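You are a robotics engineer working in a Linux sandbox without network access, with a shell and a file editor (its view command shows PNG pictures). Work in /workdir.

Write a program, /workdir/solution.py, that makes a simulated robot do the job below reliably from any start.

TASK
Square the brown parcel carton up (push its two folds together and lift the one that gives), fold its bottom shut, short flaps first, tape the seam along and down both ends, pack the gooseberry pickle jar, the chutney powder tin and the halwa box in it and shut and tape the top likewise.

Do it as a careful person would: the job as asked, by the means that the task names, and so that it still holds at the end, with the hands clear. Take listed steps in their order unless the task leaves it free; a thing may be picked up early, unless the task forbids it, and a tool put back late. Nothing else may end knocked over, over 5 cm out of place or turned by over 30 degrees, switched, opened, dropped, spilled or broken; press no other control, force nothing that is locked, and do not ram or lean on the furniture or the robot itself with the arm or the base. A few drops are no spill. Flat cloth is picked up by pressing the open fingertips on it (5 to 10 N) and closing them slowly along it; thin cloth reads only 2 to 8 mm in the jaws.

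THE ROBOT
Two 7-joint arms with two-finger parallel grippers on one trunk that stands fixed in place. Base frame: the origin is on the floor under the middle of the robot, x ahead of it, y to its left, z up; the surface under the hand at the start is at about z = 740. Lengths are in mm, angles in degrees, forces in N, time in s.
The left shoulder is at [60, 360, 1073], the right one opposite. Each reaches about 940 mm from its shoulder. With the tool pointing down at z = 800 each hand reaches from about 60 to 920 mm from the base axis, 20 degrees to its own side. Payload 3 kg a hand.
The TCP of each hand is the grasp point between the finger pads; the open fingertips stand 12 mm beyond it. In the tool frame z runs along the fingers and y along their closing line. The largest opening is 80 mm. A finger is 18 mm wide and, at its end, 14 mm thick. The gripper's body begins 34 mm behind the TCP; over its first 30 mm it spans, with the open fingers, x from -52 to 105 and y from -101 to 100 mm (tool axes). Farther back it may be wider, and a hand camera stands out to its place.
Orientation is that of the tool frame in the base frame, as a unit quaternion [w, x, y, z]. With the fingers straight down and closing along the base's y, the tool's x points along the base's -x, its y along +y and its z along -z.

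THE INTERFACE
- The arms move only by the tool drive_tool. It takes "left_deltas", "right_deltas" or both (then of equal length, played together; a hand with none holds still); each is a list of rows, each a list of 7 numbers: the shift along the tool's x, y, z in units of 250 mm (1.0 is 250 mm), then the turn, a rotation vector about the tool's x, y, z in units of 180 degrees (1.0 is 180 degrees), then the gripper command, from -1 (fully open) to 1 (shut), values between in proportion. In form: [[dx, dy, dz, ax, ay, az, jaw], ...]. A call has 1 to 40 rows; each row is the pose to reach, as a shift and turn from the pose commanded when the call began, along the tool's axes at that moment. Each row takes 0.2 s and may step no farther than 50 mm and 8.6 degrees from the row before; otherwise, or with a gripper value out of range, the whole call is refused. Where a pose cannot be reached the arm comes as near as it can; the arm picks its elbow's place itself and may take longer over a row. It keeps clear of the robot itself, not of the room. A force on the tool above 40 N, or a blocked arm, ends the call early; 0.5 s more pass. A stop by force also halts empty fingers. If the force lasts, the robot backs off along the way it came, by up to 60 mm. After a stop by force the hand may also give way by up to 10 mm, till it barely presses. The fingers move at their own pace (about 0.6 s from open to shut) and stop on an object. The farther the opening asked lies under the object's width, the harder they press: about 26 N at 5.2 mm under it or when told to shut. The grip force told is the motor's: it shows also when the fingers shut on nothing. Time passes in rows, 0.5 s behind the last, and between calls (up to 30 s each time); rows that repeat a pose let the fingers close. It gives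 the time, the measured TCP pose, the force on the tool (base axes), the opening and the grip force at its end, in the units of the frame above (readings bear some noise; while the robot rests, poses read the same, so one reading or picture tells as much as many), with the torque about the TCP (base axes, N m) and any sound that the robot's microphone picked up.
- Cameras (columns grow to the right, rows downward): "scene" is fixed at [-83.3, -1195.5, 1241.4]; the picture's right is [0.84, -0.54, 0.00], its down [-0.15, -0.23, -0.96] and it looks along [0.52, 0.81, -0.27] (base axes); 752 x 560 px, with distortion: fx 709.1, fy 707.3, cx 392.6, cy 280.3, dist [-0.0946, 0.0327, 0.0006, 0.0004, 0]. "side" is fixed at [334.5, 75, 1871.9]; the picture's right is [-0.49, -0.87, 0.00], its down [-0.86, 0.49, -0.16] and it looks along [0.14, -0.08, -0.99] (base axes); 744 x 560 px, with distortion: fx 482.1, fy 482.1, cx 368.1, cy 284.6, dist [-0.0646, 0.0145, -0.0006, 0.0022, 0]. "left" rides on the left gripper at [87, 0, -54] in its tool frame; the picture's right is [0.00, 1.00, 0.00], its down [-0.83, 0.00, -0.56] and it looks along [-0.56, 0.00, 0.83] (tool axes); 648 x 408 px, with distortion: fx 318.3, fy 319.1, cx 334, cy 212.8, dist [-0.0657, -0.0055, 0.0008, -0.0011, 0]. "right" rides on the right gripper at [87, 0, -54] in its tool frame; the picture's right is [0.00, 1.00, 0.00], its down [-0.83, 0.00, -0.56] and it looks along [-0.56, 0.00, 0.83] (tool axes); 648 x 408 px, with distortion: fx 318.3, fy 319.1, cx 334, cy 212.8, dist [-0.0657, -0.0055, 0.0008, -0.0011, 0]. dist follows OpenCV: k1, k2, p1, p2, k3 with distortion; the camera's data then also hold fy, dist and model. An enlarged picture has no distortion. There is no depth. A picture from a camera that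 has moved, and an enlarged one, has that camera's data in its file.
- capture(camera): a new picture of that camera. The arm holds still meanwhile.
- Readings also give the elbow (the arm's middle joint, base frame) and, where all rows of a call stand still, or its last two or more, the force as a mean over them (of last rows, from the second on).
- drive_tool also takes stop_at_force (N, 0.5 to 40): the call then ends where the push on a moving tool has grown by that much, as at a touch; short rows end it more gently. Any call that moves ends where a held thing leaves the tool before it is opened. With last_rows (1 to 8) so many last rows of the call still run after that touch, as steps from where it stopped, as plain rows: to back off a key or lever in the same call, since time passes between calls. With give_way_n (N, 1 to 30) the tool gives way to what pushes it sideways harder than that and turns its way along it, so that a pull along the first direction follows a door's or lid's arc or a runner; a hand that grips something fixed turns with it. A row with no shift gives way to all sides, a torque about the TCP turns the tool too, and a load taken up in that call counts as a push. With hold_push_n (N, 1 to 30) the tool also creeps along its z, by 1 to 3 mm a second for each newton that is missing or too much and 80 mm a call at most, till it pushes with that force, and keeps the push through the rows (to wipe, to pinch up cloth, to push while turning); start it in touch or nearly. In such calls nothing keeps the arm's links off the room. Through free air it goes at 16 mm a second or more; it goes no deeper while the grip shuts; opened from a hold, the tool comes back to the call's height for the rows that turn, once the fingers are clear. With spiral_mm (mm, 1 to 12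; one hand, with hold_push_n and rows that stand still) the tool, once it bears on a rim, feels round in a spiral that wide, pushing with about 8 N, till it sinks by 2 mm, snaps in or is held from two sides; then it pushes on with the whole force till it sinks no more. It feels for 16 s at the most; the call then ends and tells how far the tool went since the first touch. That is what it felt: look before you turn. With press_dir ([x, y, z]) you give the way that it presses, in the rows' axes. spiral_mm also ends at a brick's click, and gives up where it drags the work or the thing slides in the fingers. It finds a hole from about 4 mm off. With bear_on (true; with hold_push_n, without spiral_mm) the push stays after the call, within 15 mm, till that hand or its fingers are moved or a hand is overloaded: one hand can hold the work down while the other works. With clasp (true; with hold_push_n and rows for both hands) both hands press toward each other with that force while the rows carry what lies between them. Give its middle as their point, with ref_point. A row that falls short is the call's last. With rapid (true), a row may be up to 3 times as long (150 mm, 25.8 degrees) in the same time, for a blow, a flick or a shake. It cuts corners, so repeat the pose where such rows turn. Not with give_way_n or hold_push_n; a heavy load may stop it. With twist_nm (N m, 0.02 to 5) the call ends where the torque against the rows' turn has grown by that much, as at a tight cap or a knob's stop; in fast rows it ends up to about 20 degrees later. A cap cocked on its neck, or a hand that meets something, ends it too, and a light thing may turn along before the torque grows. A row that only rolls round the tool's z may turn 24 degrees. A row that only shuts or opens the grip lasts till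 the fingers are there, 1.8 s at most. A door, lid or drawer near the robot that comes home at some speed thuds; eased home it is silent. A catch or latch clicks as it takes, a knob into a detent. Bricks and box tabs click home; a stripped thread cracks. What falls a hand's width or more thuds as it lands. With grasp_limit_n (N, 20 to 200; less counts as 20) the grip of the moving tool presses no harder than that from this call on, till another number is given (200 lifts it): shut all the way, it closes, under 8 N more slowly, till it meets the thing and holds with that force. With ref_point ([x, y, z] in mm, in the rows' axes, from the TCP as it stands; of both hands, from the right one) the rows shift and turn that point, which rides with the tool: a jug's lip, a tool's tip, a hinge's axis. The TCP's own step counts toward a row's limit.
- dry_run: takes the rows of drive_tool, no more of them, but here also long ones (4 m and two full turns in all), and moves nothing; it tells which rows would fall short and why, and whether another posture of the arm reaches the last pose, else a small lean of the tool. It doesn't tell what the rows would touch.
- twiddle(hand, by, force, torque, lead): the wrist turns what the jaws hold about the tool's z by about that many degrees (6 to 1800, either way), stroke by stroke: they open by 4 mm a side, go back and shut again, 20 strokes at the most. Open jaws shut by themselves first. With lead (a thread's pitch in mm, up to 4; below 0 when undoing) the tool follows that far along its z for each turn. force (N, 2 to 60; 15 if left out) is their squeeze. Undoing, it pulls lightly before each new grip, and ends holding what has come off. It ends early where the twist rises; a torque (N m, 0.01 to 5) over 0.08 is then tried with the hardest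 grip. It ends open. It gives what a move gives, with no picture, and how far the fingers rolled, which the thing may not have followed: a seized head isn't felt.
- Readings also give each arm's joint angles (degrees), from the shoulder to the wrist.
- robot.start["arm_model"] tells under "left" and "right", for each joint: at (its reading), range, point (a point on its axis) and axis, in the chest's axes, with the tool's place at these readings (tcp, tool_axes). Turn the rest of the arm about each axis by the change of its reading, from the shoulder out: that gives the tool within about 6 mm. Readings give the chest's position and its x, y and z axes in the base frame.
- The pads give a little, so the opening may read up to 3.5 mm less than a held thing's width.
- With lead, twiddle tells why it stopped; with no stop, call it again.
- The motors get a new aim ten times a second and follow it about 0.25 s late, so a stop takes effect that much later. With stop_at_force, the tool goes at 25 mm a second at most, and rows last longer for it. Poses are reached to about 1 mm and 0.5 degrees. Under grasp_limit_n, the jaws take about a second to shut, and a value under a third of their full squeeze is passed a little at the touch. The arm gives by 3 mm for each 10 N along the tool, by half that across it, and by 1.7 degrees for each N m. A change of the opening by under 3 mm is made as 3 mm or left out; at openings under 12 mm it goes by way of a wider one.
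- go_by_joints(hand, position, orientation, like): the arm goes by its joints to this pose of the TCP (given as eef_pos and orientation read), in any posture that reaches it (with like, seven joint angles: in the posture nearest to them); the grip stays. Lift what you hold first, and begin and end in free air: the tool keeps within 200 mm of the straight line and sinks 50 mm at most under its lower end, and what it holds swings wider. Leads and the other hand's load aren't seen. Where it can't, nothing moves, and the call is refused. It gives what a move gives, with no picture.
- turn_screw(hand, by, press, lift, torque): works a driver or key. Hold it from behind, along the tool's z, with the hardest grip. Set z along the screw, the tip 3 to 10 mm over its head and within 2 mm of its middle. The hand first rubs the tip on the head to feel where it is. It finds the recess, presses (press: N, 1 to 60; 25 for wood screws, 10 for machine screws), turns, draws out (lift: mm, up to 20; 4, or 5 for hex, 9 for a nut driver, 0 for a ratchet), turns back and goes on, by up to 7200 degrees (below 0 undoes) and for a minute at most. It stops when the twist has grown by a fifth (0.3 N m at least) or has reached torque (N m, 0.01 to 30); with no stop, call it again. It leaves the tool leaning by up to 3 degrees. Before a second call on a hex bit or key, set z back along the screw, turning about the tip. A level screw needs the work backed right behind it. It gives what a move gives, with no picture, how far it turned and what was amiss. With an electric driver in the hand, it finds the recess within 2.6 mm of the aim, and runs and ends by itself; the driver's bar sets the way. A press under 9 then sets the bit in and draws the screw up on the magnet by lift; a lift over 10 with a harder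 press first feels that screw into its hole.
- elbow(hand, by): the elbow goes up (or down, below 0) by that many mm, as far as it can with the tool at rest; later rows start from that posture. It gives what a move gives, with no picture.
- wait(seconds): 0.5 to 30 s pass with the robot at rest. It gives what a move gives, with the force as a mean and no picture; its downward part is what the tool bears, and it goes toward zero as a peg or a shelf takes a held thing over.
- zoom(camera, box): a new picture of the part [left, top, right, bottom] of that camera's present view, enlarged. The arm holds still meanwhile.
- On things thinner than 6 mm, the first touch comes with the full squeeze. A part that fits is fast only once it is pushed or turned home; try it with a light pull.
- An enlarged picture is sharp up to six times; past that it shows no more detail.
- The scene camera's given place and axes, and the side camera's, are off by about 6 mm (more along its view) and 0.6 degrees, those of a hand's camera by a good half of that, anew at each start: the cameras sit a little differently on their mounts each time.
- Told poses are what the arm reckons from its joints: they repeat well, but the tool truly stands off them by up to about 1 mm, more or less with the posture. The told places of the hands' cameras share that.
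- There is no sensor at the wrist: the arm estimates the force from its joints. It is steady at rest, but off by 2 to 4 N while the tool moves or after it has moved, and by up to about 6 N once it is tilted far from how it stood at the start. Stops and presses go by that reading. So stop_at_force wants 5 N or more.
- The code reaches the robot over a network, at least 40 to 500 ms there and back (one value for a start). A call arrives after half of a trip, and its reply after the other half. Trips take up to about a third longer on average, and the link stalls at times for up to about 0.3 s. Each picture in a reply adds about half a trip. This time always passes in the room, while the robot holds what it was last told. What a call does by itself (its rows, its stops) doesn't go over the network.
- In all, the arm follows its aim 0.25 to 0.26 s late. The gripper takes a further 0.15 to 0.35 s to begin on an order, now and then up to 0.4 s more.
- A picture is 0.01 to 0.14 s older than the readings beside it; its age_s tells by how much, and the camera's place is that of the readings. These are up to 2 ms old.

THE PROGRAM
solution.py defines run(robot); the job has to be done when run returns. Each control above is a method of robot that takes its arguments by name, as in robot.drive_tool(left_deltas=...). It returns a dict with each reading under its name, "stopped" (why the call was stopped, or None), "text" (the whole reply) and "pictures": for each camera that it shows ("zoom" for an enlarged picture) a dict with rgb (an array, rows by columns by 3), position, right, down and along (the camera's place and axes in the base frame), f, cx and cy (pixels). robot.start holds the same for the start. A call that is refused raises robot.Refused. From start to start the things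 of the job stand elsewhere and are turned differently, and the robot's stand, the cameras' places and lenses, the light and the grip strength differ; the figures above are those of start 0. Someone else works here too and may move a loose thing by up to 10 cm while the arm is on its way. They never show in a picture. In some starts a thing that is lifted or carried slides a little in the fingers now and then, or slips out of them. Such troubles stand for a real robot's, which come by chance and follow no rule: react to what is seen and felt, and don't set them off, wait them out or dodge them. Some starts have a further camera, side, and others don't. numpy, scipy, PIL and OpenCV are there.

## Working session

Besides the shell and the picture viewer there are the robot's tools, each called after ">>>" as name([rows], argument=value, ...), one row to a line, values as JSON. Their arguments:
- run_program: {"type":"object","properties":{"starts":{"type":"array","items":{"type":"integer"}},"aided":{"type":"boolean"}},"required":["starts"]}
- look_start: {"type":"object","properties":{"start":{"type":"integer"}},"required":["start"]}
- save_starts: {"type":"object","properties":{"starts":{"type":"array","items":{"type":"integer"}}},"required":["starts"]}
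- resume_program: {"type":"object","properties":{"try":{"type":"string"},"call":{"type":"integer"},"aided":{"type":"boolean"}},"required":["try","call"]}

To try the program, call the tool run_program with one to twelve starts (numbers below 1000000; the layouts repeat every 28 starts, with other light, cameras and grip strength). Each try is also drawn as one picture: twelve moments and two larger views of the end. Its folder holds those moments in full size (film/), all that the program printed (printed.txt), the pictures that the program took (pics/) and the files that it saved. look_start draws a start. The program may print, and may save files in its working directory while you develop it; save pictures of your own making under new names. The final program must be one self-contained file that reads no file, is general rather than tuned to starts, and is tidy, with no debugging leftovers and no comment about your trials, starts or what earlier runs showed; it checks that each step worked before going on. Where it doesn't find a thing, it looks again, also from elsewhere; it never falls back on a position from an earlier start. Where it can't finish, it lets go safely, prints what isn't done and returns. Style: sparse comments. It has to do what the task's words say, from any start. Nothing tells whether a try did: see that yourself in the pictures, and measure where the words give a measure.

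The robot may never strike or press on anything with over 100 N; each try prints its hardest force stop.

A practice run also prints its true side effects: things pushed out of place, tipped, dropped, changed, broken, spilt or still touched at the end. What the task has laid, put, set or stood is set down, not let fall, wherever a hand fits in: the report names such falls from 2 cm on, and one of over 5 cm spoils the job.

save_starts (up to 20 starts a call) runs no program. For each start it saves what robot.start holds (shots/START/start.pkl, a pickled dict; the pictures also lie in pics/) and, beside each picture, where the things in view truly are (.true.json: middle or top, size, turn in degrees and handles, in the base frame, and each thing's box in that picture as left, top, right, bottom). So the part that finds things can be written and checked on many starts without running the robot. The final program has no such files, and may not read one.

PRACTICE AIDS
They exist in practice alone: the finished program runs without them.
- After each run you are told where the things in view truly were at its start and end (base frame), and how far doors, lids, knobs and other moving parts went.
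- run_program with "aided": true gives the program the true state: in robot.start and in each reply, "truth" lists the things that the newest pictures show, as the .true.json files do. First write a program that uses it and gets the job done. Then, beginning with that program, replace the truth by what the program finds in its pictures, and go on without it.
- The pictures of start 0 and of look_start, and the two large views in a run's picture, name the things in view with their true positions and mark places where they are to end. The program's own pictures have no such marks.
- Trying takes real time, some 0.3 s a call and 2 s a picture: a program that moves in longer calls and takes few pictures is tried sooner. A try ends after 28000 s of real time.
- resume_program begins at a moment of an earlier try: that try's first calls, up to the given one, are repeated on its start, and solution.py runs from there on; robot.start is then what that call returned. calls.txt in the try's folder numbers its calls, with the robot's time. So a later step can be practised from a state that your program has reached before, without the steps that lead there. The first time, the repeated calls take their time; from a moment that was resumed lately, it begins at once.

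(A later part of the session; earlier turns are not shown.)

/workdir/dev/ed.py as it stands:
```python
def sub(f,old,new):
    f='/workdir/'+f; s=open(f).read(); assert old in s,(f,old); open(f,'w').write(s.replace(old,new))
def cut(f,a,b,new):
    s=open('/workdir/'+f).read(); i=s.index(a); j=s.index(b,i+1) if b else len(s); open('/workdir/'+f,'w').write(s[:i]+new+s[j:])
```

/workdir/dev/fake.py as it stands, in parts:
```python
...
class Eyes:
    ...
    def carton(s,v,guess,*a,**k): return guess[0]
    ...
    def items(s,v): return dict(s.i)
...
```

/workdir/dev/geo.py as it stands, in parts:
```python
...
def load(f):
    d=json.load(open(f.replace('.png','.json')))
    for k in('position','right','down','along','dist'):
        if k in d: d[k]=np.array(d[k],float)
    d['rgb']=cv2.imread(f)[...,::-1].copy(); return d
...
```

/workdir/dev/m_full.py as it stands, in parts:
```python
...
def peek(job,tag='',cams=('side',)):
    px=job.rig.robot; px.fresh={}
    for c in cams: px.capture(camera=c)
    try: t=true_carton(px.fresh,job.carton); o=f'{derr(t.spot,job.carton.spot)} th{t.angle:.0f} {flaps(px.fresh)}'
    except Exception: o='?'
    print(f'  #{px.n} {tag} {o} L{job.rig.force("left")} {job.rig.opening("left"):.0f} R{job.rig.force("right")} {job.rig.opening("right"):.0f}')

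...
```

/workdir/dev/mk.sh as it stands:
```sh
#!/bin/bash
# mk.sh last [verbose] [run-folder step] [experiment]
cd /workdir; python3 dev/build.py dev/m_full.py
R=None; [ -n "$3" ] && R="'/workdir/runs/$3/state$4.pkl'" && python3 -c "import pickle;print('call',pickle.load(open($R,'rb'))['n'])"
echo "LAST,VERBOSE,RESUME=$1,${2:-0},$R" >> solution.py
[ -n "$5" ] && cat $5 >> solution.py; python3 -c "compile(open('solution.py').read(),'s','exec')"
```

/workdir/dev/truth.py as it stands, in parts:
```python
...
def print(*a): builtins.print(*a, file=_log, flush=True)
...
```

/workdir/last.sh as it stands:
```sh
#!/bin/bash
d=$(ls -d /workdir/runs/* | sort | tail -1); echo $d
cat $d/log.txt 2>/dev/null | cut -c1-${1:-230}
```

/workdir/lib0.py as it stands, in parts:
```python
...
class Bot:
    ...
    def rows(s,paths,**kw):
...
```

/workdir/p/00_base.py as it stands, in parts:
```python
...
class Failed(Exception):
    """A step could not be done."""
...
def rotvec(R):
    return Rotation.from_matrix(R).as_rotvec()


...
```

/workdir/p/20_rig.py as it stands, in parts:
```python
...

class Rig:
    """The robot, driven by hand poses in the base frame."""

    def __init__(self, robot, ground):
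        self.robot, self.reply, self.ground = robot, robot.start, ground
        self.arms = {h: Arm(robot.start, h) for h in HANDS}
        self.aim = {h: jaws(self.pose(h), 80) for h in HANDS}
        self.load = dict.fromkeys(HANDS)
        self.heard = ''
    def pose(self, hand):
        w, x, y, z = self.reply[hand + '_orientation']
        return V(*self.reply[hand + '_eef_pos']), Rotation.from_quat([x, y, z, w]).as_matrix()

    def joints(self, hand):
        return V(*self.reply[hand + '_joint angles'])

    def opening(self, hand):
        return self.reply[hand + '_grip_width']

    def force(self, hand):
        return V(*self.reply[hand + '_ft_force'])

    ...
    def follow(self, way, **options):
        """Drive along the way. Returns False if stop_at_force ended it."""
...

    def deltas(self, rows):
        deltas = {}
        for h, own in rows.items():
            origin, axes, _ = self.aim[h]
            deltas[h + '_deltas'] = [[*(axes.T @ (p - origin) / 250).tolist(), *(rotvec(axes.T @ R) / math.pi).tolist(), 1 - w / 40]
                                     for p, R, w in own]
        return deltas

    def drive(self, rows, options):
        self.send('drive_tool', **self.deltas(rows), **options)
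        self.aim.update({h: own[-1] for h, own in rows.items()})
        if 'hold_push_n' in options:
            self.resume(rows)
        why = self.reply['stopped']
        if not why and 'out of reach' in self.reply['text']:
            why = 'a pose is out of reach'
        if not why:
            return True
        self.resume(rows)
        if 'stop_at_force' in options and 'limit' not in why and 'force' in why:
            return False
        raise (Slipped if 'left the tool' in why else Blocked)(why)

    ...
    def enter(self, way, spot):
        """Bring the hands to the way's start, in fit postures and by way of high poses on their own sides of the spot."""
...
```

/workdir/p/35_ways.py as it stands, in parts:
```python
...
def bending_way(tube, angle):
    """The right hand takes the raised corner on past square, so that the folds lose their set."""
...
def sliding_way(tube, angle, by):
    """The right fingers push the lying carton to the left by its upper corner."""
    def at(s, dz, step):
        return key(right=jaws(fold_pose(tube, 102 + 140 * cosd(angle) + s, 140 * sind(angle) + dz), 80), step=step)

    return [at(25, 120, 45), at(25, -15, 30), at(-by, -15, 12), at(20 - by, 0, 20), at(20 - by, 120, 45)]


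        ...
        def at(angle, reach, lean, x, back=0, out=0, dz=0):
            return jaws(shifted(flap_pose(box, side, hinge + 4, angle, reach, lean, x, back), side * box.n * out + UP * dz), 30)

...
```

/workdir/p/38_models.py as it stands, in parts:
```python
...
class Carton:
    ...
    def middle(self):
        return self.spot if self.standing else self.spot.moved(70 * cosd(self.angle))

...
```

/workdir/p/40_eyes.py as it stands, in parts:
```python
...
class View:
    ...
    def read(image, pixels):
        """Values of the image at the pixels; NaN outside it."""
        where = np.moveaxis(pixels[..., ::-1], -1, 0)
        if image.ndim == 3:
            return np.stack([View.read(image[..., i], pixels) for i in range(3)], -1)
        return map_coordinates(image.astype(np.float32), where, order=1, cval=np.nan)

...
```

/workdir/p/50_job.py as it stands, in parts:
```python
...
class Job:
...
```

```bash
cd /workdir; for s in 1 12 26; do echo "--- $s"; cat runs/086_start$s/log.txt | grep -v "go_by" | grep -v "^item\|^gun" | cut -c1-250; done
```

```text
--- 1
== 0 find the things #0 t0 real0
  #12 fit (393.1,-189.4,267.3) th2 ly s0 l0 q0.95 from(-1.5,2.8,0.7)
  #12 gun (460.1,-537.8,8.5) None
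  #12 halwa ('(598.0,184.8,-0.5)', np.int64(68)) ('(-0.0,-1.2,0.5)', 68.0)
  #12 goose ('(594.2,3.5,0.0)', np.int64(76)) ('(-1.7,-2.5,1.0)', 76.0)
  #12 chutn ('(596.5,95.0,5.3)', np.int64(78)) ('(-0.5,-1.0,6.3)', 78.0)
  #17 fit (393.0,-189.2,267.3) th3 ly s4 l1 q0.93 from(0.2,0.1,0.0)
  work (460.0,-110.0,238.0)
== 1 push the carton open #17 t22 real28
   #20 t35 drive  21 L[-0.2  0.1 -1. ] 80 R[-1.3 -0.3  1.4] 80  stopped in row 6 (right hand): the force on the tool passed its limit at 40 N (the reading
Interrupted: stopped in row 6 (right hand): the force on the tool passed its limit at 40 N (the readings are from after the stop); the commanded pose is now the measured one
  #27 fit (465.7,-192.4,267.8) th1 ly s8 l5 q0.26 from(-31.9,-11.9,2.2)
  #27 fit (393.4,-189.2,267.3) th3 ly s4 l0 q0.92 from(-0.0,-0.4,-0.0)
  #35 fit (452.5,-161.9,269.5) th3 ly s4 l0 q0.92 from(-1.9,2.5,0.5)
   #36 dry right hand would fall short: row 5, 6, 7, 8, 9, 10, 11, 12, 13, 14, 15, 16, 17, 18, 19, 20, 21, 22, 23, 24, 25, 26, 27, 28, 29, 30, 31, 32, 33, 34, 35, 36, 37, 38, 39, 40 (row 5: joint 2, 7 at its end (1 is at the shoulder); short by 2.0 m
   #43 dry right hand would fall short: row 7, 8, 9 (row 7: the arm would meet the other arm; short by 0.0 mm and 92.0 degrees; another posture of the arm reaches the last pose)
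   #45 dry right hand would fall short: row 7, 8, 9 (row 7: the arm would meet the other arm; short by 0.0 mm and 86.0 degrees; another posture of the arm reaches the last pose)
   #47 dry right hand would fall short: row 7, 8, 9 (row 7: the arm would meet the other arm; short by 0.0 mm and 86.0 degrees; another posture of the arm reaches the last pose)
   #49 dry right hand would fall short: row 7, 8, 9 (row 7: the arm would meet the other arm; short by 0.0 mm and 86.0 degrees; another posture of the arm reaches the last pose)
   #51 dry right hand would fall short: row 7, 8, 9 (row 7: the arm would meet the other arm; short by 0.0 mm and 86.0 degrees; another posture of the arm reaches the last pose)
  #57 fit (451.1,-224.0,269.8) th34 ly s2 l4 q0.97 from(-2.1,0.8,-0.3) err(0.6,0.8,0.1) true th33 ly bb=0 bt=0 lb=0 rb=-0
== 2 square the carton #57 t114 real148
   #62 dry left hand would fall short: row 8, 9 (row 8: joint 7 at its end (1 is at the shoulder); short by 0.0 mm and 159.0 degrees; another posture of the arm reaches the last pose)
  #68 fit (450.4,-309.2,269.9) th65 ly s1 l-1 q0.97 from(-10.1,0.4,-0.1) err(2.4,0.7,0.1) true th64 ly bb=0 bt=0 lb=0 rb=-0 rt=-0
== 3 stand the carton on its top #68 t149 real187
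   #70 dry right hand would fall short: row 8, 9, 10, 11, 12, 13, 14, 15, 16, 17, 18, 20, 21, 22 (row 8: joint 2, 7 at its end (1 is at the shoulder); short by 2.0 mm and 27.0 degrees; another posture of the arm reaches the last pose)
   #75 dry right hand would fall short: row 8, 9 (row 8: joint 2, 7 at its end (1 is at the shoulder); short by 1.0 mm and 76.0 degrees; another posture of the arm reaches the last pose)
  #81 fit (449.4,-178.1,270.1) th70 ly s1 l2 q0.98 from(-44.0,1.3,-0.2) err(2.4,0.5,0.1) true th69 ly bb=0 bt=0 lb=0 rb=-0 rt=-0
   #85 dry left hand would fall short: row 9, 10, 11, 12, 13, 14 (row 9: the arm would meet the other arm; short by 22.0 mm and 0.0 degrees; another posture of the arm reaches the last pose)
   #87 dry left hand would fall short: row 9, 10, 11, 12, 13, 14 (row 9: the arm would meet the other arm; short by 20.0 mm and 0.0 degrees; another posture of the arm reaches the last pose)
   #90 dry left hand would fall short: row 9, 10, 11, 12, 13, 14 (row 9: the arm would meet the other arm; short by 24.0 mm and 0.0 degrees; another posture of the arm reaches the last pose)
   #92 dry left hand would fall short: row 9, 10, 11, 12, 13, 14 (row 9: the arm would meet the other arm; short by 23.0 mm and 0.0 degrees; another posture of the arm reaches the last pose)
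   #94 dry left hand would fall short: row 9, 10, 11, 12, 13, 14 (row 9: the arm would meet the other arm; short by 23.0 mm and 0.0 degrees; another posture of the arm reaches the last pose)
Interrupted: no posture suits the work
  #103 fit (452.2,-142.2,233.3) th92 up s6 l16 q0.15 from(-30.6,-13.0,4.7) err(-33.4,3.3,-36.7) true th69 ly bb=0 bt=0 lb=0 rb=-0 rt=-0
  #103 fit (449.6,-177.2,270.2) th70 ly s1 l2 q0.99 from(0.9,-0.2,-0.1) err(1.5,0.7,0.1) true th69 ly bb=0 bt=0 lb=0 rb=-0 rt=-0
  #111 fit (449.6,-143.3,270.1) th69 ly s1 l2 q0.97 from(-11.1,-0.2,0.2) err(2.4,0.5,0.1) true th69 ly bb=0 bt=0 lb=0 lt=0 rb=-0 rt=-0
  #123 fit (464.7,-110.6,237.9) th68 up s0 l-3 q0.87 from(2.0,-4.3,0.1) err(0.8,3.9,-0.1) true th68 up bb=-4 fb=0 lb=0 rb=-0 rt=0
  #123 fit (427.7,-126.5,274.9) th74 ly s73 l84 q0.13 from(18.6,20.4,-4.8) err(33.9,-19.0,36.9) true th68 up bb=-4 fb=0 lb=0 rb=-0 rt=0
  #123 fit (464.7,-110.6,237.9) th68 up s0 l-3 q0.87 from(17.2,5.3,12.1) err(0.8,3.9,-0.1) true th68 up bb=-4 fb=0 lb=0 rb=-0 rt=0
  #123 fit (482.7,-66.3,268.4) th87 ly s23 l-28 q0.10 from(-37.2,5.8,5.7) err(-46.3,-4.3,30.5) true th68 up bb=-4 fb=0 lb=0 rb=-0 rt=0
== 4 fold the short bottom flaps #123 t251 real292
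   #124 dry right hand would fall short: row 8, 9, 10, 11, 12, 13, 14, 15, 16, 17, 18, 19, 20, 21, 22, 23 (row 8: joint 2, 7 at its end (1 is at the shoulder); short by 2.0 mm and 20.0 degrees; another posture of the arm reaches the last pose)
   #125 dry right hand would fall short: row 8, 9, 10, 11, 12, 13, 14, 15, 16, 17, 18, 19, 20, 21, 22, 23 (row 8: joint 2, 7 at its end (1 is at the shoulder); short by 2.0 mm and 20.0 degrees; another posture of the arm reaches the last pose)
   #126 dry right hand would fall short: row 8, 9, 10, 11, 12, 13, 14, 15, 16, 17, 18, 19, 20, 21, 22, 23 (row 8: joint 2, 7 at its end (1 is at the shoulder); short by 2.0 mm and 20.0 degrees; another posture of the arm reaches the last pose)
   #127 dry right hand would fall short: row 8, 9, 10, 11, 12, 13, 14, 15, 16, 17, 18, 19, 20, 21, 22, 23 (row 8: joint 2, 7 at its end (1 is at the shoulder); short by 2.0 mm and 20.0 degrees; another posture of the arm reaches the last pose)
   #128 dry right hand would fall short: row 8, 9, 10, 11, 12, 13, 14, 15, 16, 17, 18, 19, 20, 21, 22, 23 (row 8: joint 2, 7 at its end (1 is at the shoulder); short by 2.0 mm and 20.0 degrees; another posture of the arm reaches the last pose)
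Interrupted: no posture suits the work
  #135 fit (464.6,-110.1,238.0) th67 up s0 l-3 q0.87 from(0.4,0.4,-0.1) err(0.5,3.5,0.0) true th68 up bb=-4 fb=0 lb=0 rb=-0
   #136 dry right hand would fall short: row 8, 9, 10, 11, 12, 13, 14, 15, 16, 17, 18, 19, 20, 21, 22, 23 (row 8: joint 2, 7 at its end (1 is at the shoulder); short by 1.0 mm and 20.0 degrees; another posture of the arm reaches the last pose)
   #137 dry right hand would fall short: row 8, 9, 10, 11, 12, 13, 14, 15, 16, 17, 18, 19, 20, 21, 22, 23 (row 8: joint 2, 7 at its end (1 is at the shoulder); short by 1.0 mm and 20.0 degrees; another posture of the arm reaches the last pose)
   #138 dry right hand would fall short: row 8, 9, 10, 11, 12, 13, 14, 15, 16, 17, 18, 19, 20, 21, 22, 23 (row 8: joint 2, 7 at its end (1 is at the shoulder); short by 1.0 mm and 20.0 degrees; another posture of the arm reaches the last pose)
   #139 dry right hand would fall short: row 8, 9, 10, 11, 12, 13, 14, 15, 16, 17, 18, 19, 20, 21, 22, 23 (row 8: joint 2, 7 at its end (1 is at the shoulder); short by 1.0 mm and 20.0 degrees; another posture of the arm reaches the last pose)
   #140 dry right hand would fall short: row 8, 9, 10, 11, 12, 13, 14, 15, 16, 17, 18, 19, 20, 21, 22, 23 (row 8: joint 2, 7 at its end (1 is at the shoulder); short by 1.0 mm and 20.0 degrees; another posture of the arm reaches the last pose)
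Interrupted: no posture suits the work
  #147 fit (464.6,-110.3,238.0) th67 up s0 l-3 q0.88 from(-0.2,-0.2,-0.1) err(0.7,3.7,0.1) true th68 up bb=-4 fb=0 lb=0 rb=-0
   #148 dry right hand would fall short: row 8, 9, 10, 11, 12, 13, 14, 15, 16, 17, 18, 19, 20, 21, 22, 23 (row 8: joint 2, 7 at its end (1 is at the shoulder); short by 2.0 mm and 20.0 degrees; another posture of the arm reaches the last pose)
   #149 dry right hand would fall short: row 8, 9, 10, 11, 12, 13, 14, 15, 16, 17, 18, 19, 20, 21, 22, 23 (row 8: joint 2, 7 at its end (1 is at the shoulder); short by 2.0 mm and 20.0 degrees; another posture of the arm reaches the last pose)
   #150 dry right hand would fall short: row 8, 9, 10, 11, 12, 13, 14, 15, 16, 17, 18, 19, 20, 21, 22, 23 (row 8: joint 2, 7 at its end (1 is at the shoulder); short by 2.0 mm and 20.0 degrees; another posture of the arm reaches the last pose)
   #151 dry right hand would fall short: row 8, 9, 10, 11, 12, 13, 14, 15, 16, 17, 18, 19, 20, 21, 22, 23 (row 8: joint 2, 7 at its end (1 is at the shoulder); short by 2.0 mm and 20.0 degrees; another posture of the arm reaches the last pose)
   #152 dry right hand would fall short: row 8, 9, 10, 11, 12, 13, 14, 15, 16, 17, 18, 19, 20, 21, 22, 23 (row 8: joint 2, 7 at its end (1 is at the shoulder); short by 2.0 mm and 20.0 degrees; another posture of the arm reaches the last pose)
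Interrupted: no posture suits the work
  #159 fit (464.7,-110.1,238.0) th67 up s0 l-3 q0.88 from(0.2,0.0,0.0) err(0.4,3.7,0.1) true th68 up bb=-4 fb=0 lb=0 rb=-0 rt=0
   #160 dry right hand would fall short: row 8, 9, 10, 11, 12, 13, 14, 15, 16, 17, 18, 19, 20, 21, 22, 23 (row 8: joint 2, 7 at its end (1 is at the shoulder); short by 2.0 mm and 20.0 degrees; another posture of the arm reaches the last pose)
   #161 dry right hand would fall short: row 8, 9, 10, 11, 12, 13, 14, 15, 16, 17, 18, 19, 20, 21, 22, 23 (row 8: joint 2, 7 at its end (1 is at the shoulder); short by 2.0 mm and 20.0 degrees; another posture of the arm reaches the last pose)
   #162 dry right hand would fall short: row 8, 9, 10, 11, 12, 13, 14, 15, 16, 17, 18, 19, 20, 21, 22, 23 (row 8: joint 2, 7 at its end (1 is at the shoulder); short by 2.0 mm and 20.0 degrees; another posture of the arm reaches the last pose)
   #163 dry right hand would fall short: row 8, 9, 10, 11, 12, 13, 14, 15, 16, 17, 18, 19, 20, 21, 22, 23 (row 8: joint 2, 7 at its end (1 is at the shoulder); short by 2.0 mm and 20.0 degrees; another posture of the arm reaches the last pose)
   #164 dry right hand would fall short: row 8, 9, 10, 11, 12, 13, 14, 15, 16, 17, 18, 19, 20, 21, 22, 23 (row 8: joint 2, 7 at its end (1 is at the shoulder); short by 2.0 mm and 20.0 degrees; another posture of the arm reaches the last pose)
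Interrupted: no posture suits the work
  #171 fit (464.6,-110.7,237.9) th67 up s0 l-3 q0.89 from(-0.5,-0.2,0.1) err(1.0,3.9,-0.0) true th68 up bb=-4 fb=0 lb=0 rb=-0
   #172 dry right hand would fall short: row 8, 9, 10, 11, 12, 13, 14, 15, 16, 17, 18, 19, 20, 21, 22, 23 (row 8: joint 2, 7 at its end (1 is at the shoulder); short by 1.0 mm and 20.0 degrees; another posture of the arm reaches the last pose)
   #173 dry right hand would fall short: row 8, 9, 10, 11, 12, 13, 14, 15, 16, 17, 18, 19, 20, 21, 22, 23 (row 8: joint 2, 7 at its end (1 is at the shoulder); short by 1.0 mm and 20.0 degrees; another posture of the arm reaches the last pose)
   #174 dry right hand would fall short: row 8, 9, 10, 11, 12, 13, 14, 15, 16, 17, 18, 19, 20, 21, 22, 23 (row 8: joint 2, 7 at its end (1 is at the shoulder); short by 1.0 mm and 20.0 degrees; another posture of the arm reaches the last pose)
   #175 dry right hand would fall short: row 8, 9, 10, 11, 12, 13, 14, 15, 16, 17, 18, 19, 20, 21, 22, 23 (row 8: joint 2, 7 at its end (1 is at the shoulder); short by 1.0 mm and 20.0 degrees; another posture of the arm reaches the last pose)
   #176 dry right hand would fall short: row 8, 9, 10, 11, 12, 13, 14, 15, 16, 17, 18, 19, 20, 21, 22, 23 (row 8: joint 2, 7 at its end (1 is at the shoulder); short by 1.0 mm and 20.0 degrees; another posture of the arm reaches the last pose)
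Interrupted: no posture suits the work
  #183 fit (464.6,-110.2,237.9) th67 up s0 l-3 q0.90 from(0.3,0.2,0.0) err(0.7,3.7,-0.0) true th68 up bb=-4 fb=0 lb=0 rb=-0
Traceback (most recent call last):
  File "solution.py", line 1769, in run
    print(f'== {i} {name} #{px.n} t{px.t:.0f} real{time.time()-t0:.0f}'); job.perform(step,test)
                                                                          ~~~~~~~~~~~^^^^^^^^^^^
  File "solution.py", line 1400, in perform
    raise Failed(f'it did not work in {TRIES} tries')
<run_path>.Failed: it did not work in 5 tries

== end #183 t306 real388
--- 12
== 0 find the things #0 t0 real0
  #12 fit (527.0,-242.5,238.2) th2 ly s0 l0 q0.99 from(4.5,-0.7,1.8)
  #12 gun (511.5,-588.1,7.7) None
  #12 halwa ('(508.1,118.0,37.9)', np.int64(68)) ('(0.1,-0.1,-0.1)', 68.0)
  #12 goose ('(563.3,47.0,5.1)', np.int64(76)) ('(1.2,90.4,-32.9)', 76.0)
  #12 chutn ('(612.9,-28.8,0.1)', np.int64(78)) ('(-7.3,-90.4,-37.9)', 78.0)
  #17 fit (526.7,-242.1,238.3) th3 ly s4 l1 q0.99 from(0.2,0.5,-0.1)
  work (480.0,-130.0,235.0)
== 1 push the carton open #17 t22 real29
  #25 fit (460.1,-173.0,267.6) th3 ly s4 l1 q0.97 from(-2.8,-5.2,2.4)
   #26 dry right hand would fall short: row 5, 6, 7, 8, 9, 10, 11, 12, 13, 14, 15, 16, 17, 18, 19, 20, 21, 22, 23, 24, 25, 26, 27, 28, 29, 30, 31, 32, 33, 34, 35, 36, 37, 38, 39, 40 (row 5: joint 2, 7 at its end (1 is at the shoulder); short by 2.0 m
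   #33 dry right hand would fall short: row 7, 8, 9 (row 7: the arm would meet the other arm; short by 0.0 mm and 86.0 degrees; another posture of the arm reaches the last pose)
   #35 dry right hand would fall short: row 7, 8, 9 (row 7: the arm would meet the other arm; short by 0.0 mm and 86.0 degrees; another posture of the arm reaches the last pose)
   #37 dry right hand would fall short: row 7, 8, 9 (row 7: the arm would meet the other arm; short by 0.0 mm and 86.0 degrees; another posture of the arm reaches the last pose)
   #39 dry right hand would fall short: row 7, 8, 9 (row 7: the arm would meet the other arm; short by 0.0 mm and 86.0 degrees; another posture of the arm reaches the last pose)
   #41 dry right hand would fall short: row 7, 8, 9 (row 7: the arm would meet the other arm; short by 0.0 mm and 86.0 degrees; another posture of the arm reaches the last pose)
  #47 fit (457.9,-233.9,267.8) th35 ly s7 l4 q0.98 from(-0.9,-0.4,-0.2) err(-0.7,-0.5,-0.1) true th34 ly bb=0 bt=0 fb=0 ft=0 lb=0 lt=0 rb=-0 rt=-0
== 2 square the carton #47 t94 real125
   #50 t107 drive  40 L[-0.5  2.6  2.6] 50 R[ 0.3 -1.4  1.1] 40  stopped in row 29 (right hand): the force on the tool passed its limit at 50 N (the readin
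Interrupted: stopped in row 29 (right hand): the force on the tool passed its limit at 50 N (the readings are from after the stop); the commanded pose is now the measured one
  #57 fit (459.2,-274.3,267.4) th34 ly s1 l4 q0.99 from(34.7,-2.6,0.3) err(1.1,-1.8,-0.2) true th33 ly bb=0 lb=0 rb=-0
   #60 t134 drive  40 L[-0.8  3.5  0.6] 50 R[-0.4 -2.   4.5] 40  stopped in row 29 (right hand): the force on the tool passed its limit at 44 N (the readin
Interrupted: stopped in row 29 (right hand): the force on the tool passed its limit at 44 N (the readings are from after the stop); the commanded pose is now the measured one
  #67 fit (462.1,-305.7,266.7) th35 ly s0 l5 q0.98 from(43.8,-3.8,0.7) err(1.3,-1.9,-0.0) true th34 ly bb=0 lb=0 rb=-0
  #76 fit (458.4,-384.6,266.9) th64 ly s1 l2 q0.97 from(-4.0,-0.9,-0.2) err(0.8,-1.6,-0.1) true th64 ly bb=0 bt=0 lb=0 rb=-0 rt=-0
== 3 stand the carton on its top #76 t180 real218
   #78 dry right hand would fall short: row 8, 9, 10, 11, 12, 13, 14, 15, 16, 17, 18, 19, 20, 21, 22 (row 8: joint 2, 7 at its end (1 is at the shoulder); short by 2.0 mm and 35.0 degrees; another posture of the arm reaches the last pose)
   #83 dry right hand would fall short: row 7, 8, 9 (row 7: the arm would meet the other arm; short by 0.0 mm and 86.0 degrees; another posture of the arm reaches the last pose)
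  #89 fit (465.2,-250.0,266.9) th70 ly s1 l2 q0.98 from(-40.2,0.6,-0.0) err(0.9,-1.0,-0.2) true th70 ly bb=0 bt=0 lb=0 rb=-0 rt=-0
   #93 dry left hand would fall short: row 7, 8, 9, 10, 11, 12, 13, 14, 15, 16, 17 (row 7: the arm would meet the other arm; short by 11.0 mm and 0.0 degrees; another posture of the arm reaches the last pose)
   #95 dry left hand would fall short: row 7, 8, 9, 10, 11, 12, 13, 14, 15, 16, 17 (row 7: the arm would meet the other arm; short by 11.0 mm and 0.0 degrees; another posture of the arm reaches the last pose)
   #97 dry left hand would fall short: row 7, 8, 9, 10, 11, 12, 13, 14, 15, 16, 17 (row 7: the arm would meet the other arm; short by 13.0 mm and 0.0 degrees; another posture of the arm reaches the last pose)
   #100 dry left hand would fall short: row 7, 8, 9, 10, 11, 12, 13, 14, 15, 16, 17 (row 7: the arm would meet the other arm; short by 11.0 mm and 0.0 degrees; another posture of the arm reaches the last pose)
   #102 dry left hand would fall short: row 7, 8, 9, 10, 11, 12, 13, 14, 15, 16, 17 (row 7: the arm would meet the other arm; short by 14.0 mm and 0.0 degrees; another posture of the arm reaches the last pose)
Interrupted: no posture suits the work
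  #110 fit (455.9,-173.3,233.9) th78 up s7 l10 q0.17 from(-49.2,-6.1,1.1) err(-75.2,-14.2,-33.2) true th70 ly bb=0 bt=0 lb=0 rb=-0 rt=-0
  #110 fit (465.2,-249.7,267.0) th70 ly s1 l2 q1.00 from(0.3,0.1,-0.1) err(0.6,-1.1,-0.1) true th70 ly bb=0 bt=0 lb=0 rb=-0 rt=-0
   #111 dry right hand would fall short: row 8, 9, 10, 11, 12, 13, 14, 15, 16, 18, 19 (row 8: joint 2, 7 at its end (1 is at the shoulder); short by 2.0 mm and 14.0 degrees; another posture of the arm reaches the last pose)
   #116 dry right hand would fall short: row 7, 8, 9 (row 7: joint 2, 7 at its end (1 is at the shoulder); short by 1.0 mm and 74.0 degrees; another posture of the arm reaches the last pose)
  #122 fit (467.6,-177.8,267.1) th70 ly s1 l2 q1.00 from(-23.0,1.5,-0.1) err(0.6,-1.5,0.1) true th70 ly bb=0 bt=0 lb=0 rb=-0 rt=-0
  #134 fit (484.5,-129.5,235.2) th66 up s-1 l-3 q0.97 from(3.0,-3.4,-0.2) err(1.7,2.0,0.2) true th66 up bb=-4 fb=0 lb=0 rb=-0
== 4 fold the short bottom flaps #134 t286 real326
   #135 dry right hand would fall short: row 8, 9, 10, 11, 12, 13, 14, 15, 16, 17, 18, 19, 20, 21, 22, 23, 24 (row 8: joint 2, 7 at its end (1 is at the shoulder); short by 2.0 mm and 20.0 degrees; another posture of the arm reaches the last pose)
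   #140 t303 drive  6 L[2.2 3.1 2.7] 0 R[-2.2 -4.1  5.1] 0  stopped in row 5 (left hand): the force on the tool changed by as much as was asked; the c
   #144 dry right hand would fall short: row 5, 6, 7, 8, 9 (row 5: joint 7 at its end (1 is at the shoulder); short by 0.0 mm and 138.0 degrees; another posture of the arm reaches the last pose)
  #150 fit (481.2,-130.0,235.7) th85 up s61 l-4 q0.96 from(-2.3,2.5,-0.5) err(1.2,1.8,0.1) true th86 up bb=-6 fb=-1 lb=58 rb=56
== end #150 t320 real364
--- 26
== 0 find the things #0 t0 real0
  #12 fit (689.1,-160.0,269.7) th2 ly s0 l0 q0.98 from(0.0,0.9,0.3)
  #12 gun (717.9,-530.7,8.7) None
  #12 halwa ('(808.6,55.4,99.1)', np.int64(68)) ('(0.3,-1.5,179.1)', 68.0)
  #12 goose ('(721.5,41.2,26.8)', np.int64(76)) ('(0.6,90.8,106.8)', 76.0)
  #12 chutn ('(629.5,24.4,-0.0)', np.int64(78)) ('(2.1,-92.9,81.0)', 78.0)
  #17 fit (688.5,-159.8,269.7) th3 ly s3 l1 q0.96 from(0.2,0.5,-0.0)
  work (560.0,-160.0,227.5)
== 1 push the carton open #17 t27 real30
  #25 fit (567.6,-179.8,269.7) th2 ly s6 l8 q1.00 from(0.2,-7.6,0.3)
  #33 fit (562.6,-179.7,269.8) th2 ly s5 l8 q0.98 from(0.3,-2.6,0.2)
   #34 dry right hand would fall short: row 5, 6, 7, 8, 9, 10, 11, 12, 13, 14, 15, 16, 17, 18, 19, 20, 21, 22, 23, 24, 25, 26, 27, 28, 29, 30, 31, 32, 33, 34, 35, 36, 37, 38, 39, 40 (row 5: joint 2, 7 at its end (1 is at the shoulder); short by 1.0 m
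   #41 dry left hand would fall short: row 7, 8, 9 (row 7: joint 7 at its end (1 is at the shoulder); short by 0.0 mm and 162.0 degrees; another posture of the arm reaches the last pose) right hand would fall short: row 7, 8, 9 (row 7: the arm would 
   #43 dry left hand would fall short: row 7, 8, 9 (row 7: joint 7 at its end (1 is at the shoulder); short by 0.0 mm and 162.0 degrees; another posture of the arm reaches the last pose)
  #49 fit (562.8,-242.6,270.2) th34 ly s4 l11 q0.99 from(-2.9,-0.3,-0.4) err(0.8,-0.2,-0.0) true th34 ly bb=0 bt=0 lb=0 rb=-0
== 2 square the carton #49 t124 real147
   #54 dry left hand would fall short: row 7, 8, 9 (row 7: joint 7 at its end (1 is at the shoulder); short by 1.0 mm and 158.0 degrees; another posture of the arm reaches the last pose)
  #60 fit (562.6,-320.5,270.1) th62 ly s-0 l14 q0.94 from(-2.8,0.4,0.1) err(0.0,-0.3,-0.1) true th62 ly bb=0 bt=0 lb=0 rb=-0
== 3 stand the carton on its top #60 t162 real188
   #62 dry right hand would fall short: row 7, 8, 9, 10, 11, 12, 13, 14, 15, 16, 17, 18, 19, 20, 21, 22 (row 7: joint 2, 7 at its end (1 is at the shoulder); short by 1.0 mm and 30.0 degrees; another posture of the arm reaches the last pose)
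  #71 fit (562.2,-226.3,270.1) th70 ly s1 l16 q0.98 from(-40.8,0.3,-0.0) err(0.3,-0.2,-0.2) true th70 ly bb=0 bt=0 lb=0 rb=-0 rt=-0
   #72 dry left hand would fall short: row 40 (row 40: the arm is stretched; short by 11.0 mm and 0.0 degrees; no clear posture reaches the last pose from here; it does with the tool turned by [-10.0, -11.0, 0.0] degrees about the base axes)
   #76 dry left hand would fall short: row 40 (row 40: the arm is stretched; short by 9.0 mm and 0.0 degrees; no clear posture reaches the last pose from here; it does with the tool turned by [-10.0, -11.0, 0.0] degrees about the base axes)
   #79 dry left hand would fall short: row 40 (row 40: the arm is stretched; short by 11.0 mm and 0.0 degrees; no clear posture reaches the last pose from here; it does with the tool turned by [-10.0, -11.0, 0.0] degrees about the base axes)
Interrupted: a pose is out of reach
  #91 fit (566.7,-163.6,226.6) th66 up s-1 l-3 q0.93 from(1.9,-7.3,0.9) err(1.0,1.1,0.4) true th67 up bb=-3 fb=0 lb=0 rb=-0
== 4 fold the short bottom flaps #91 t238 real262
   #92 dry right hand would fall short: row 9, 10, 13, 17, 18 (row 9: joint 2, 7 at its end (1 is at the shoulder); short by 1.0 mm and 12.0 degrees; another posture of the arm reaches the last pose)
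   #97 t258 drive  6 L[3.5 0.7 4.6] 0 R[-0.7 -0.5  6. ] 0  stopped in row 5 (right hand): the force on the tool changed by as much as was asked; the 
   #101 dry right hand would fall short: row 5, 6, 7, 8, 9 (row 5: joint 7 at its end (1 is at the shoulder); short by 0.0 mm and 134.0 degrees; another posture of the arm reaches the last pose)
  #107 fit (565.0,-165.6,226.8) th85 up s56 l-3 q0.96 from(-2.6,-0.2,-0.2) err(0.6,-0.0,0.5) true th86 up bb=-5 fb=-2 lb=58 rb=56
== end #107 t277 real303
```

```bash
cd /workdir && sed -n 48,56p runs/086_start12/calls.txt | cut -c1-420; python3 - <<'EOF'
import pickle,numpy as np
np.set_printoptions(precision=1,suppress=True,linewidth=200)
Q=pickle.load(open('/workdir/runs/086_start12/qlog.pkl','rb'))
for n,k,r in Q:
    if r['stopped']: print(n,r)
EOF
```

```text
48 95.1 s dry_run
49 100.2 s drive_tool
50 106.9 s drive_tool
51 109.7 s drive_tool
52 112.8 s drive_tool
53 113.1 s dry_run
54 119.0 s drive_tool
55 120.2 s wait
56 120.4 s capture
drive_tool {'stopped': 'stopped in row 29 (right hand): the force on the tool passed its limit at 50 N (the readings are from after the stop); the commanded pose is now the measured one', 'left_eef_pos': [463.6, -183.3, 756.5], 'left_orientation': [-0.301, -0.631, 0.653, -0.292], 'left_joint angles': [65.7, 48.1, -17.2, 103.7, 113.6, 40.7, 43.8], 'right_eef_pos': [453.8, -407.5, 899.7], 'right_orientation': [0.001, 0.022, 0.987, 0.158], 'right_joint angles': [62.7, -22.8, -79.8, 154.5, -8.3, 34.6, -5.8]}
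drive_tool {'stopped': 'stopped in row 29 (right hand): the force on the tool passed its limit at 44 N (the readings are from after the stop); the commanded pose is now the measured one', 'left_eef_pos': [465.9, -225.8, 758.5], 'left_orientation': [-0.301, -0.627, 0.657, -0.291], 'left_joint angles': [63.6, 51.3, -12.5, 95.8, 109.4, 36.3, 48.1], 'right_eef_pos': [454.9, -447.3, 900.1], 'right_orientation': [0.002, 0.026, 0.987, 0.156], 'right_joint angles': [62.1, -25.0, -84.7, 152.0, -13.2, 37.1, -6.7]}
drive_tool {'stopped': "stopped in row 5 (left hand): the force on the tool changed by as much as was asked; the commanded pose now lies on the row's line, as far along as the tool got", 'left_eef_pos': [540.4, -53.0, 940.1], 'left_orientation': [-0.4, -0.412, 0.792, -0.206], 'left_joint angles': [-116.3, -38.5, 135.7, 101.2, 77.0, 88.2, 45.0], 'right_eef_pos': [435.0, -203.8, 938.1], 'right_orientation': [-0.2, 0.791, 0.415, 0.403], 'right_joint angles': [27.6, -14.6, -9.4, 162.1, 116.7, 29.8, 33.6]}
```

View /workdir/runs/086_start12/film.png

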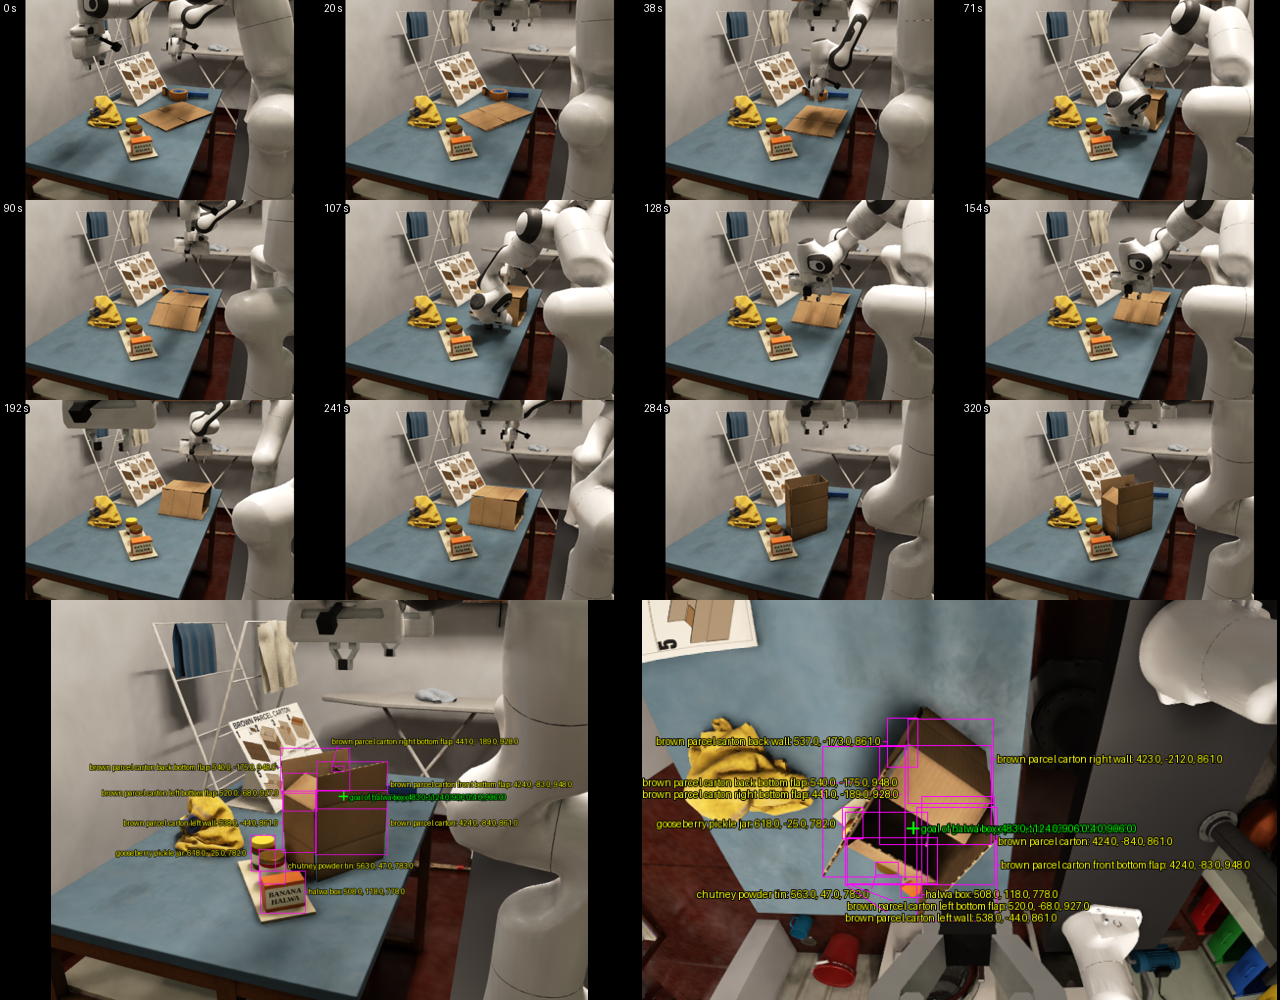

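```bash
cd /workdir && export OMP_NUM_THREADS=1 && python3 - <<'EOF'
exec(open('dev/ed.py').read())
cut('p/20_rig.py','    def deltas(self, rows):','    def drive(self','''    def deltas(self, rows):
        deltas = {}
        for h, own in rows.items():
            origin, axes, _ = self.aim[h]
            turns = unwound([rotvec(axes.T @ R) / math.pi for _, R, _ in own])
            deltas[h + '_deltas'] = [[*(axes.T @ (p - origin) / 250).tolist(), *turn.tolist(), 1 - w / 40] for (p, _, w), turn in zip(own, turns)]
        return deltas

''')
sub('p/20_rig.py','class Rig:','''def unwound(turns):
    """The rotation vectors (in half turns), continued past a half turn without a jump."""
    out = turns[:1]
    for turn in turns[1:]:
        out.append(min((turn, turn - 2 * turn / (np.linalg.norm(turn) + 1e-9)), key=lambda t: np.linalg.norm(t - out[-1])))
    return out


class Rig:''')
sub('p/35_ways.py','at(-by, -15, 12), at(20 - by, 0, 20), at(20 - by, 120, 45)]','at(-by - 45, -15, 12), at(20 - by, 0, 12), at(20 - by, 120, 45)]')
sub('p/35_ways.py','by its upper corner."""','by its upper corner, which yields at first."""')
EOF
cat > /tmp/x1.py <<'EOF'
NOTES=0
def square(self):
    way=bending_way(self.carton.spot,self.carton.angle); rig=self.rig
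    rig.enter(way,self.carton.middle()); rig.follow(way[1:19])
    for i in range(19,26):
        rig.follow(way[i:i+1]*2); p=rig.pose('right')[0]
        print(i,'z',p[2].round(1),(p-rig.aim['right'][0]).round(1),'FR',rig.force('right'),'FL',rig.force('left'),rig.joints('right'),rig.opening('right'))
        if i>=22: peek(self,'',('side','right'))
    raise Failed('x')
Job.square=square
EOF
dev/mk.sh 2 0 086_start12 2 /tmp/x1.py
```

```text
1813 lines
call 47
```

>>> resume_program(try="086_start12", call=47, aided=true)

```text
start 12: the program ran to its end; ended at 116 s after 18 calls; force stops 0; side effects: parcel right is still touched; parcel back is still touched; picture: runs/087_start12/film.png
truly, at the start (base frame, mm): brown parcel carton middle [528.0, -242.0, 742.0], turned -122.0 degrees; gooseberry pickle jar middle [618.0, -25.0, 782.0], turned 38.0 degrees; brown parcel carton inside top [490.0, -219.0, 813.0], turned -122.0 degrees; chutney powder tin middle [563.0, 47.0, 783.0], turned 38.0 degrees; halwa box middle [508.0, 118.0, 778.0], turned 38.0 degrees; brown parcel carton back wall middle [454.0, -361.0, 751.0], turned to 178.0 degrees (shut 90.0, open 0.0); brown parcel carton back top flap middle [528.0, -407.0, 751.0], turned to 0.0 degrees (shut 90.0, open 0.0); brown parcel carton back bottom flap middle [381.0, -316.0, 751.0], turned to 0.0 degrees (shut 90.0, open 0.0); brown parcel carton left wall middle [543.0, -216.0, 748.0], turned to 2.0 degrees (shut 90.0, open 0.0); brown parcel carton front top flap middle [601.0, -287.0, 742.0], turned to 0.0 degrees (shut 90.0, open 0.0); brown parcel carton right bottom flap middle [368.0, -344.0, 744.0], turned to -0.0 degrees (shut 90.0, open 0.0); brown parcel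 carton left top flap middle [614.0, -260.0, 748.0], turned to 0.0 degrees (shut 90.0, open 0.0); brown parcel carton front bottom flap middle [454.0, -197.0, 742.0], turned to 0.0 degrees (shut 90.0, open 0.0); brown parcel carton left bottom flap middle [473.0, -173.0, 748.0], turned to 0.0 degrees (shut 90.0, open 0.0); food board middle [563.0, 47.0, 744.0], turned 38.0 degrees; blue tape gun middle [513.0, -588.0, 769.0], turned 9.0 degrees
truly, at the end (base frame, mm): brown parcel carton middle [455.0, -308.0, 742.0], turned -92.0 degrees; gooseberry pickle jar middle [618.0, -25.0, 782.0], turned 38.0 degrees; chutney powder tin middle [563.0, 47.0, 783.0], turned 38.0 degrees; halwa box middle [508.0, 118.0, 778.0], turned 38.0 degrees; brown parcel carton left wall middle [459.0, -210.0, 814.0], turned to 87.3 degrees (shut 90.0, open 0.0); brown parcel carton right wall middle [452.0, -413.0, 814.0], turned to 87.3 degrees (shut 90.0, open 0.0); brown parcel carton back wall middle [455.0, -314.0, 885.0], turned to 92.7 degrees (shut 90.0, open 0.0); brown parcel carton left top flap middle [542.0, -213.0, 814.0], turned to 0.0 degrees (shut 90.0, open 0.0); brown parcel carton left bottom flap middle [377.0, -206.0, 814.0], turned to 0.0 degrees (shut 90.0, open 0.0); brown parcel carton right top flap middle [534.0, -416.0, 813.0], turned to -0.0 degrees (shut 90.0, open 0.0); brown parcel carton right bottom flap middle [369.0, -410.0, 813.0], turned to -0.0 degrees (shut 90.0, open 0.0); brown parcel carton back top flap middle [542.0, -318.0, 885.0], turned to 0.0 degrees (shut 90.0, open 0.0); brown parcel carton back bottom flap middle [369.0, -311.0, 885.0], turned to 0.0 degrees (shut 90.0, open 0.0); brown parcel carton front top flap middle [542.0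, -311.0, 742.0], turned to 0.0 degrees (shut 90.0, open 0.0); brown parcel carton front bottom flap middle [369.0, -305.0, 742.0], turned to 0.0 degrees (shut 90.0, open 0.0); food board middle [563.0, 47.0, 744.0], turned 38.0 degrees
truly, parts that move: brown parcel carton back wall turns from 90 (shut) to 0 (open) degrees: 178 at the start, 92.7 to 178 on the way, 92.7 at the end; brown parcel carton back top flap turns from 90 (shut) to 0 (open) degrees: 0 at the start, 0 to 0 on the way, 0 at the end; brown parcel carton back bottom flap turns from 90 (shut) to 0 (open) degrees: 0 at the start, 0 to 0 on the way, 0 at the end; brown parcel carton left wall turns from 90 (shut) to 0 (open) degrees: 2 at the start, 2 to 87.3 on the way, 87.3 at the end; brown parcel carton front top flap turns from 90 (shut) to 0 (open) degrees: 0 at the start, 0 to 0 on the way, 0 at the end; brown parcel carton right bottom flap turns from 90 (shut) to 0 (open) degrees: -0 at the start, -0 to -0 on the way, -0 at the end; brown parcel carton left top flap turns from 90 (shut) to 0 (open) degrees: 0 at the start, 0 to 0 on the way, 0 at the end; brown parcel carton front bottom flap turns from 90 (shut) to 0 (open) degrees: 0 at the start, 0 to 0 on the way, 0 at the end
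```

```bash
cd /workdir && ./last.sh 220 | grep -v go_by
```

```text
/workdir/runs/087_start12
== 2 square the carton #47 t0 real0
19 z 891.1 [-0.1 -0.3  0.7] FR [ 0.4 -3.1 -1.5] FL [-1.8  3.7 -0.3] [ 65.2 -24.4 -84.8 154.5  -9.2  34.   -7.8] 40.1
20 z 892.1 [ 0.  -0.2  0.5] FR [ 0.  -2.5 -1.5] FL [-0.2  3.   0. ] [ 65.  -24.5 -84.3 154.5  -9.1  34.1  -7.5] 40.1
21 z 892.6 [ 0.5 -0.1  0.3] FR [ 0.4 -2.8 -0.5] FL [-0.9  3.3  1.4] [ 65.1 -24.4 -84.2 154.5  -9.1  34.1  -7.4] 40.1
22 z 892.9 [-0.1 -0.1  0.2] FR [ 2.2 -3.1 -2.5] FL [-0.4  2.8  0.9] [ 64.7 -24.5 -83.6 154.7  -9.1  34.   -7.1] 40.1
  #56  (75.0,-0.3,-0.0) th84 bb=0 bt=0 fb=0 ft=0 lb=0 lt=0 rb=-0 rt=-0 L[-0.4  2.8  0.9] 50 R[ 2.2 -3.1 -2.5] 40
23 z 891.1 [ 0.3 -1.1  1. ] FR [-0.3 -4.2  3. ] FL [-0.4  3.5  0.1] [ 65.7 -24.2 -84.1 154.9  -8.7  33.4  -6.9] 40.3
  #59  (74.2,-0.1,0.1) th85 bb=0 bt=0 fb=0 ft=0 lb=0 lt=0 rb=-0 rt=-0 L[-0.4  3.5  0.1] 50 R[-0.3 -4.2  3. ] 40
24 z 891.0 [ 0.6 -3.2  3.6] FR [-4.3 -8.5 11. ] FL [0.1 5.6 0.2] [ 66.3 -24.2 -84.3 154.9  -8.4  33.2  -6.9] 40.5
  #62  (74.1,0.2,0.0) th86 bb=0 bt=0 fb=0 ft=0 lb=0 lt=0 rb=-0 rt=-0 L[0.1 5.6 0.2] 50 R[-4.3 -8.5 11. ] 40
25 z 890.9 [ 0.8 -1.4  3.5] FR [-2.6 -3.9 10.8] FL [ 0.5 -0.8  0.1] [ 66.6 -24.4 -84.5 154.9  -8.2  33.1  -6.9] 40.7
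  #65  (73.9,0.4,0.1) th87 bb=0 bt=0 fb=0 ft=0 lb=0 lt=0 rb=-0 rt=-0 L[ 0.5 -0.8  0.1] 50 R[-2.6 -3.9 10.8] 41
Traceback (most recent call last):
  File "solution.py", line 1777, in run
    print(f'== {i} {name} #{px.n} t{px.t:.0f} real{time.time()-t0:.0f}'); job.perform(step,test)
                                                                          ~~~~~~~~~~~^^^^^^^^^^^
  File "solution.py", line 1400, in perform
    action()
    ~~~~~~^^
  File "solution.py", line 1823, in square
    raise Failed('x')
<run_path>.Failed: x

== end #65 t115 real36
```

```bash
cd /workdir && export OMP_NUM_THREADS=1 && cat dev/v3.py | head -30; ls runs | tail -50 | tr '\n' ' '; ls runs/086_start1
```

```text
exec(open('/workdir/dev/pv.py').read())
print=lambda *a:L.append(a)
def one(a):
    global L; L=[]
    n,f=a; sh=pickle.load(open(f,'rb')); T=alltruth(n)
    for x in sh: T.update(x['truth'])
    E=Eyes(None,Ground()); al=[View(x['hand'],x['pic'],np.zeros(6)) for x in sh if x['tag'] in('survey','near','perch')]
    g=E.seek_carton(al[:2],Carton(Spot(550,-120,280)),260,80); c,q=E.fit_carton(al,g,(.3,.1,.1),True)
    gun=E.gun(al,Spot(580,-480,0),240,range(-48,73,8)); x=T.get('blue tape gun')
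    return f'{n} {L[0][1]:.2f} {L[0][2]:.2f} '+('None' if not gun else err(gun,Spot(*x['centre'][:2],x['yaw'])) if x else sp(gun))
if __name__=='__main__':
    with Pool(2) as p: builtins.print(' | '.join(p.map(one,sorted(survey_runs().items()))))
042_start21 043_start21 044_start21 045_start21 046_start21 047_start21 048_start21 049_start21 050_start21 051_start21 052_start21 053_start21 054_start21 055_start21 056_start21 057_start21 059_start11 059_start17 059_start6 059_start9 060_start21 061_start21 062_start21 063_start21 064_start21 065_start21 066_start21 067_start21 068_start21 069_start21 070_start21 071_start21 072_start21 073_start21 074_start21 075_start21 076_start21 077_start21 078_start21 079_start21 080_start21 081_start21 082_start21 083_start21 084_start21 085_start21 086_start1 086_start12 086_start26 087_start12 calls.txt
film
film.png
log.txt
pics
printed.txt
qlog.pkl
shots2.pkl
solution.py
state0.pkl
state1.pkl
state2.pkl
state3.pkl
state4.pkl
```

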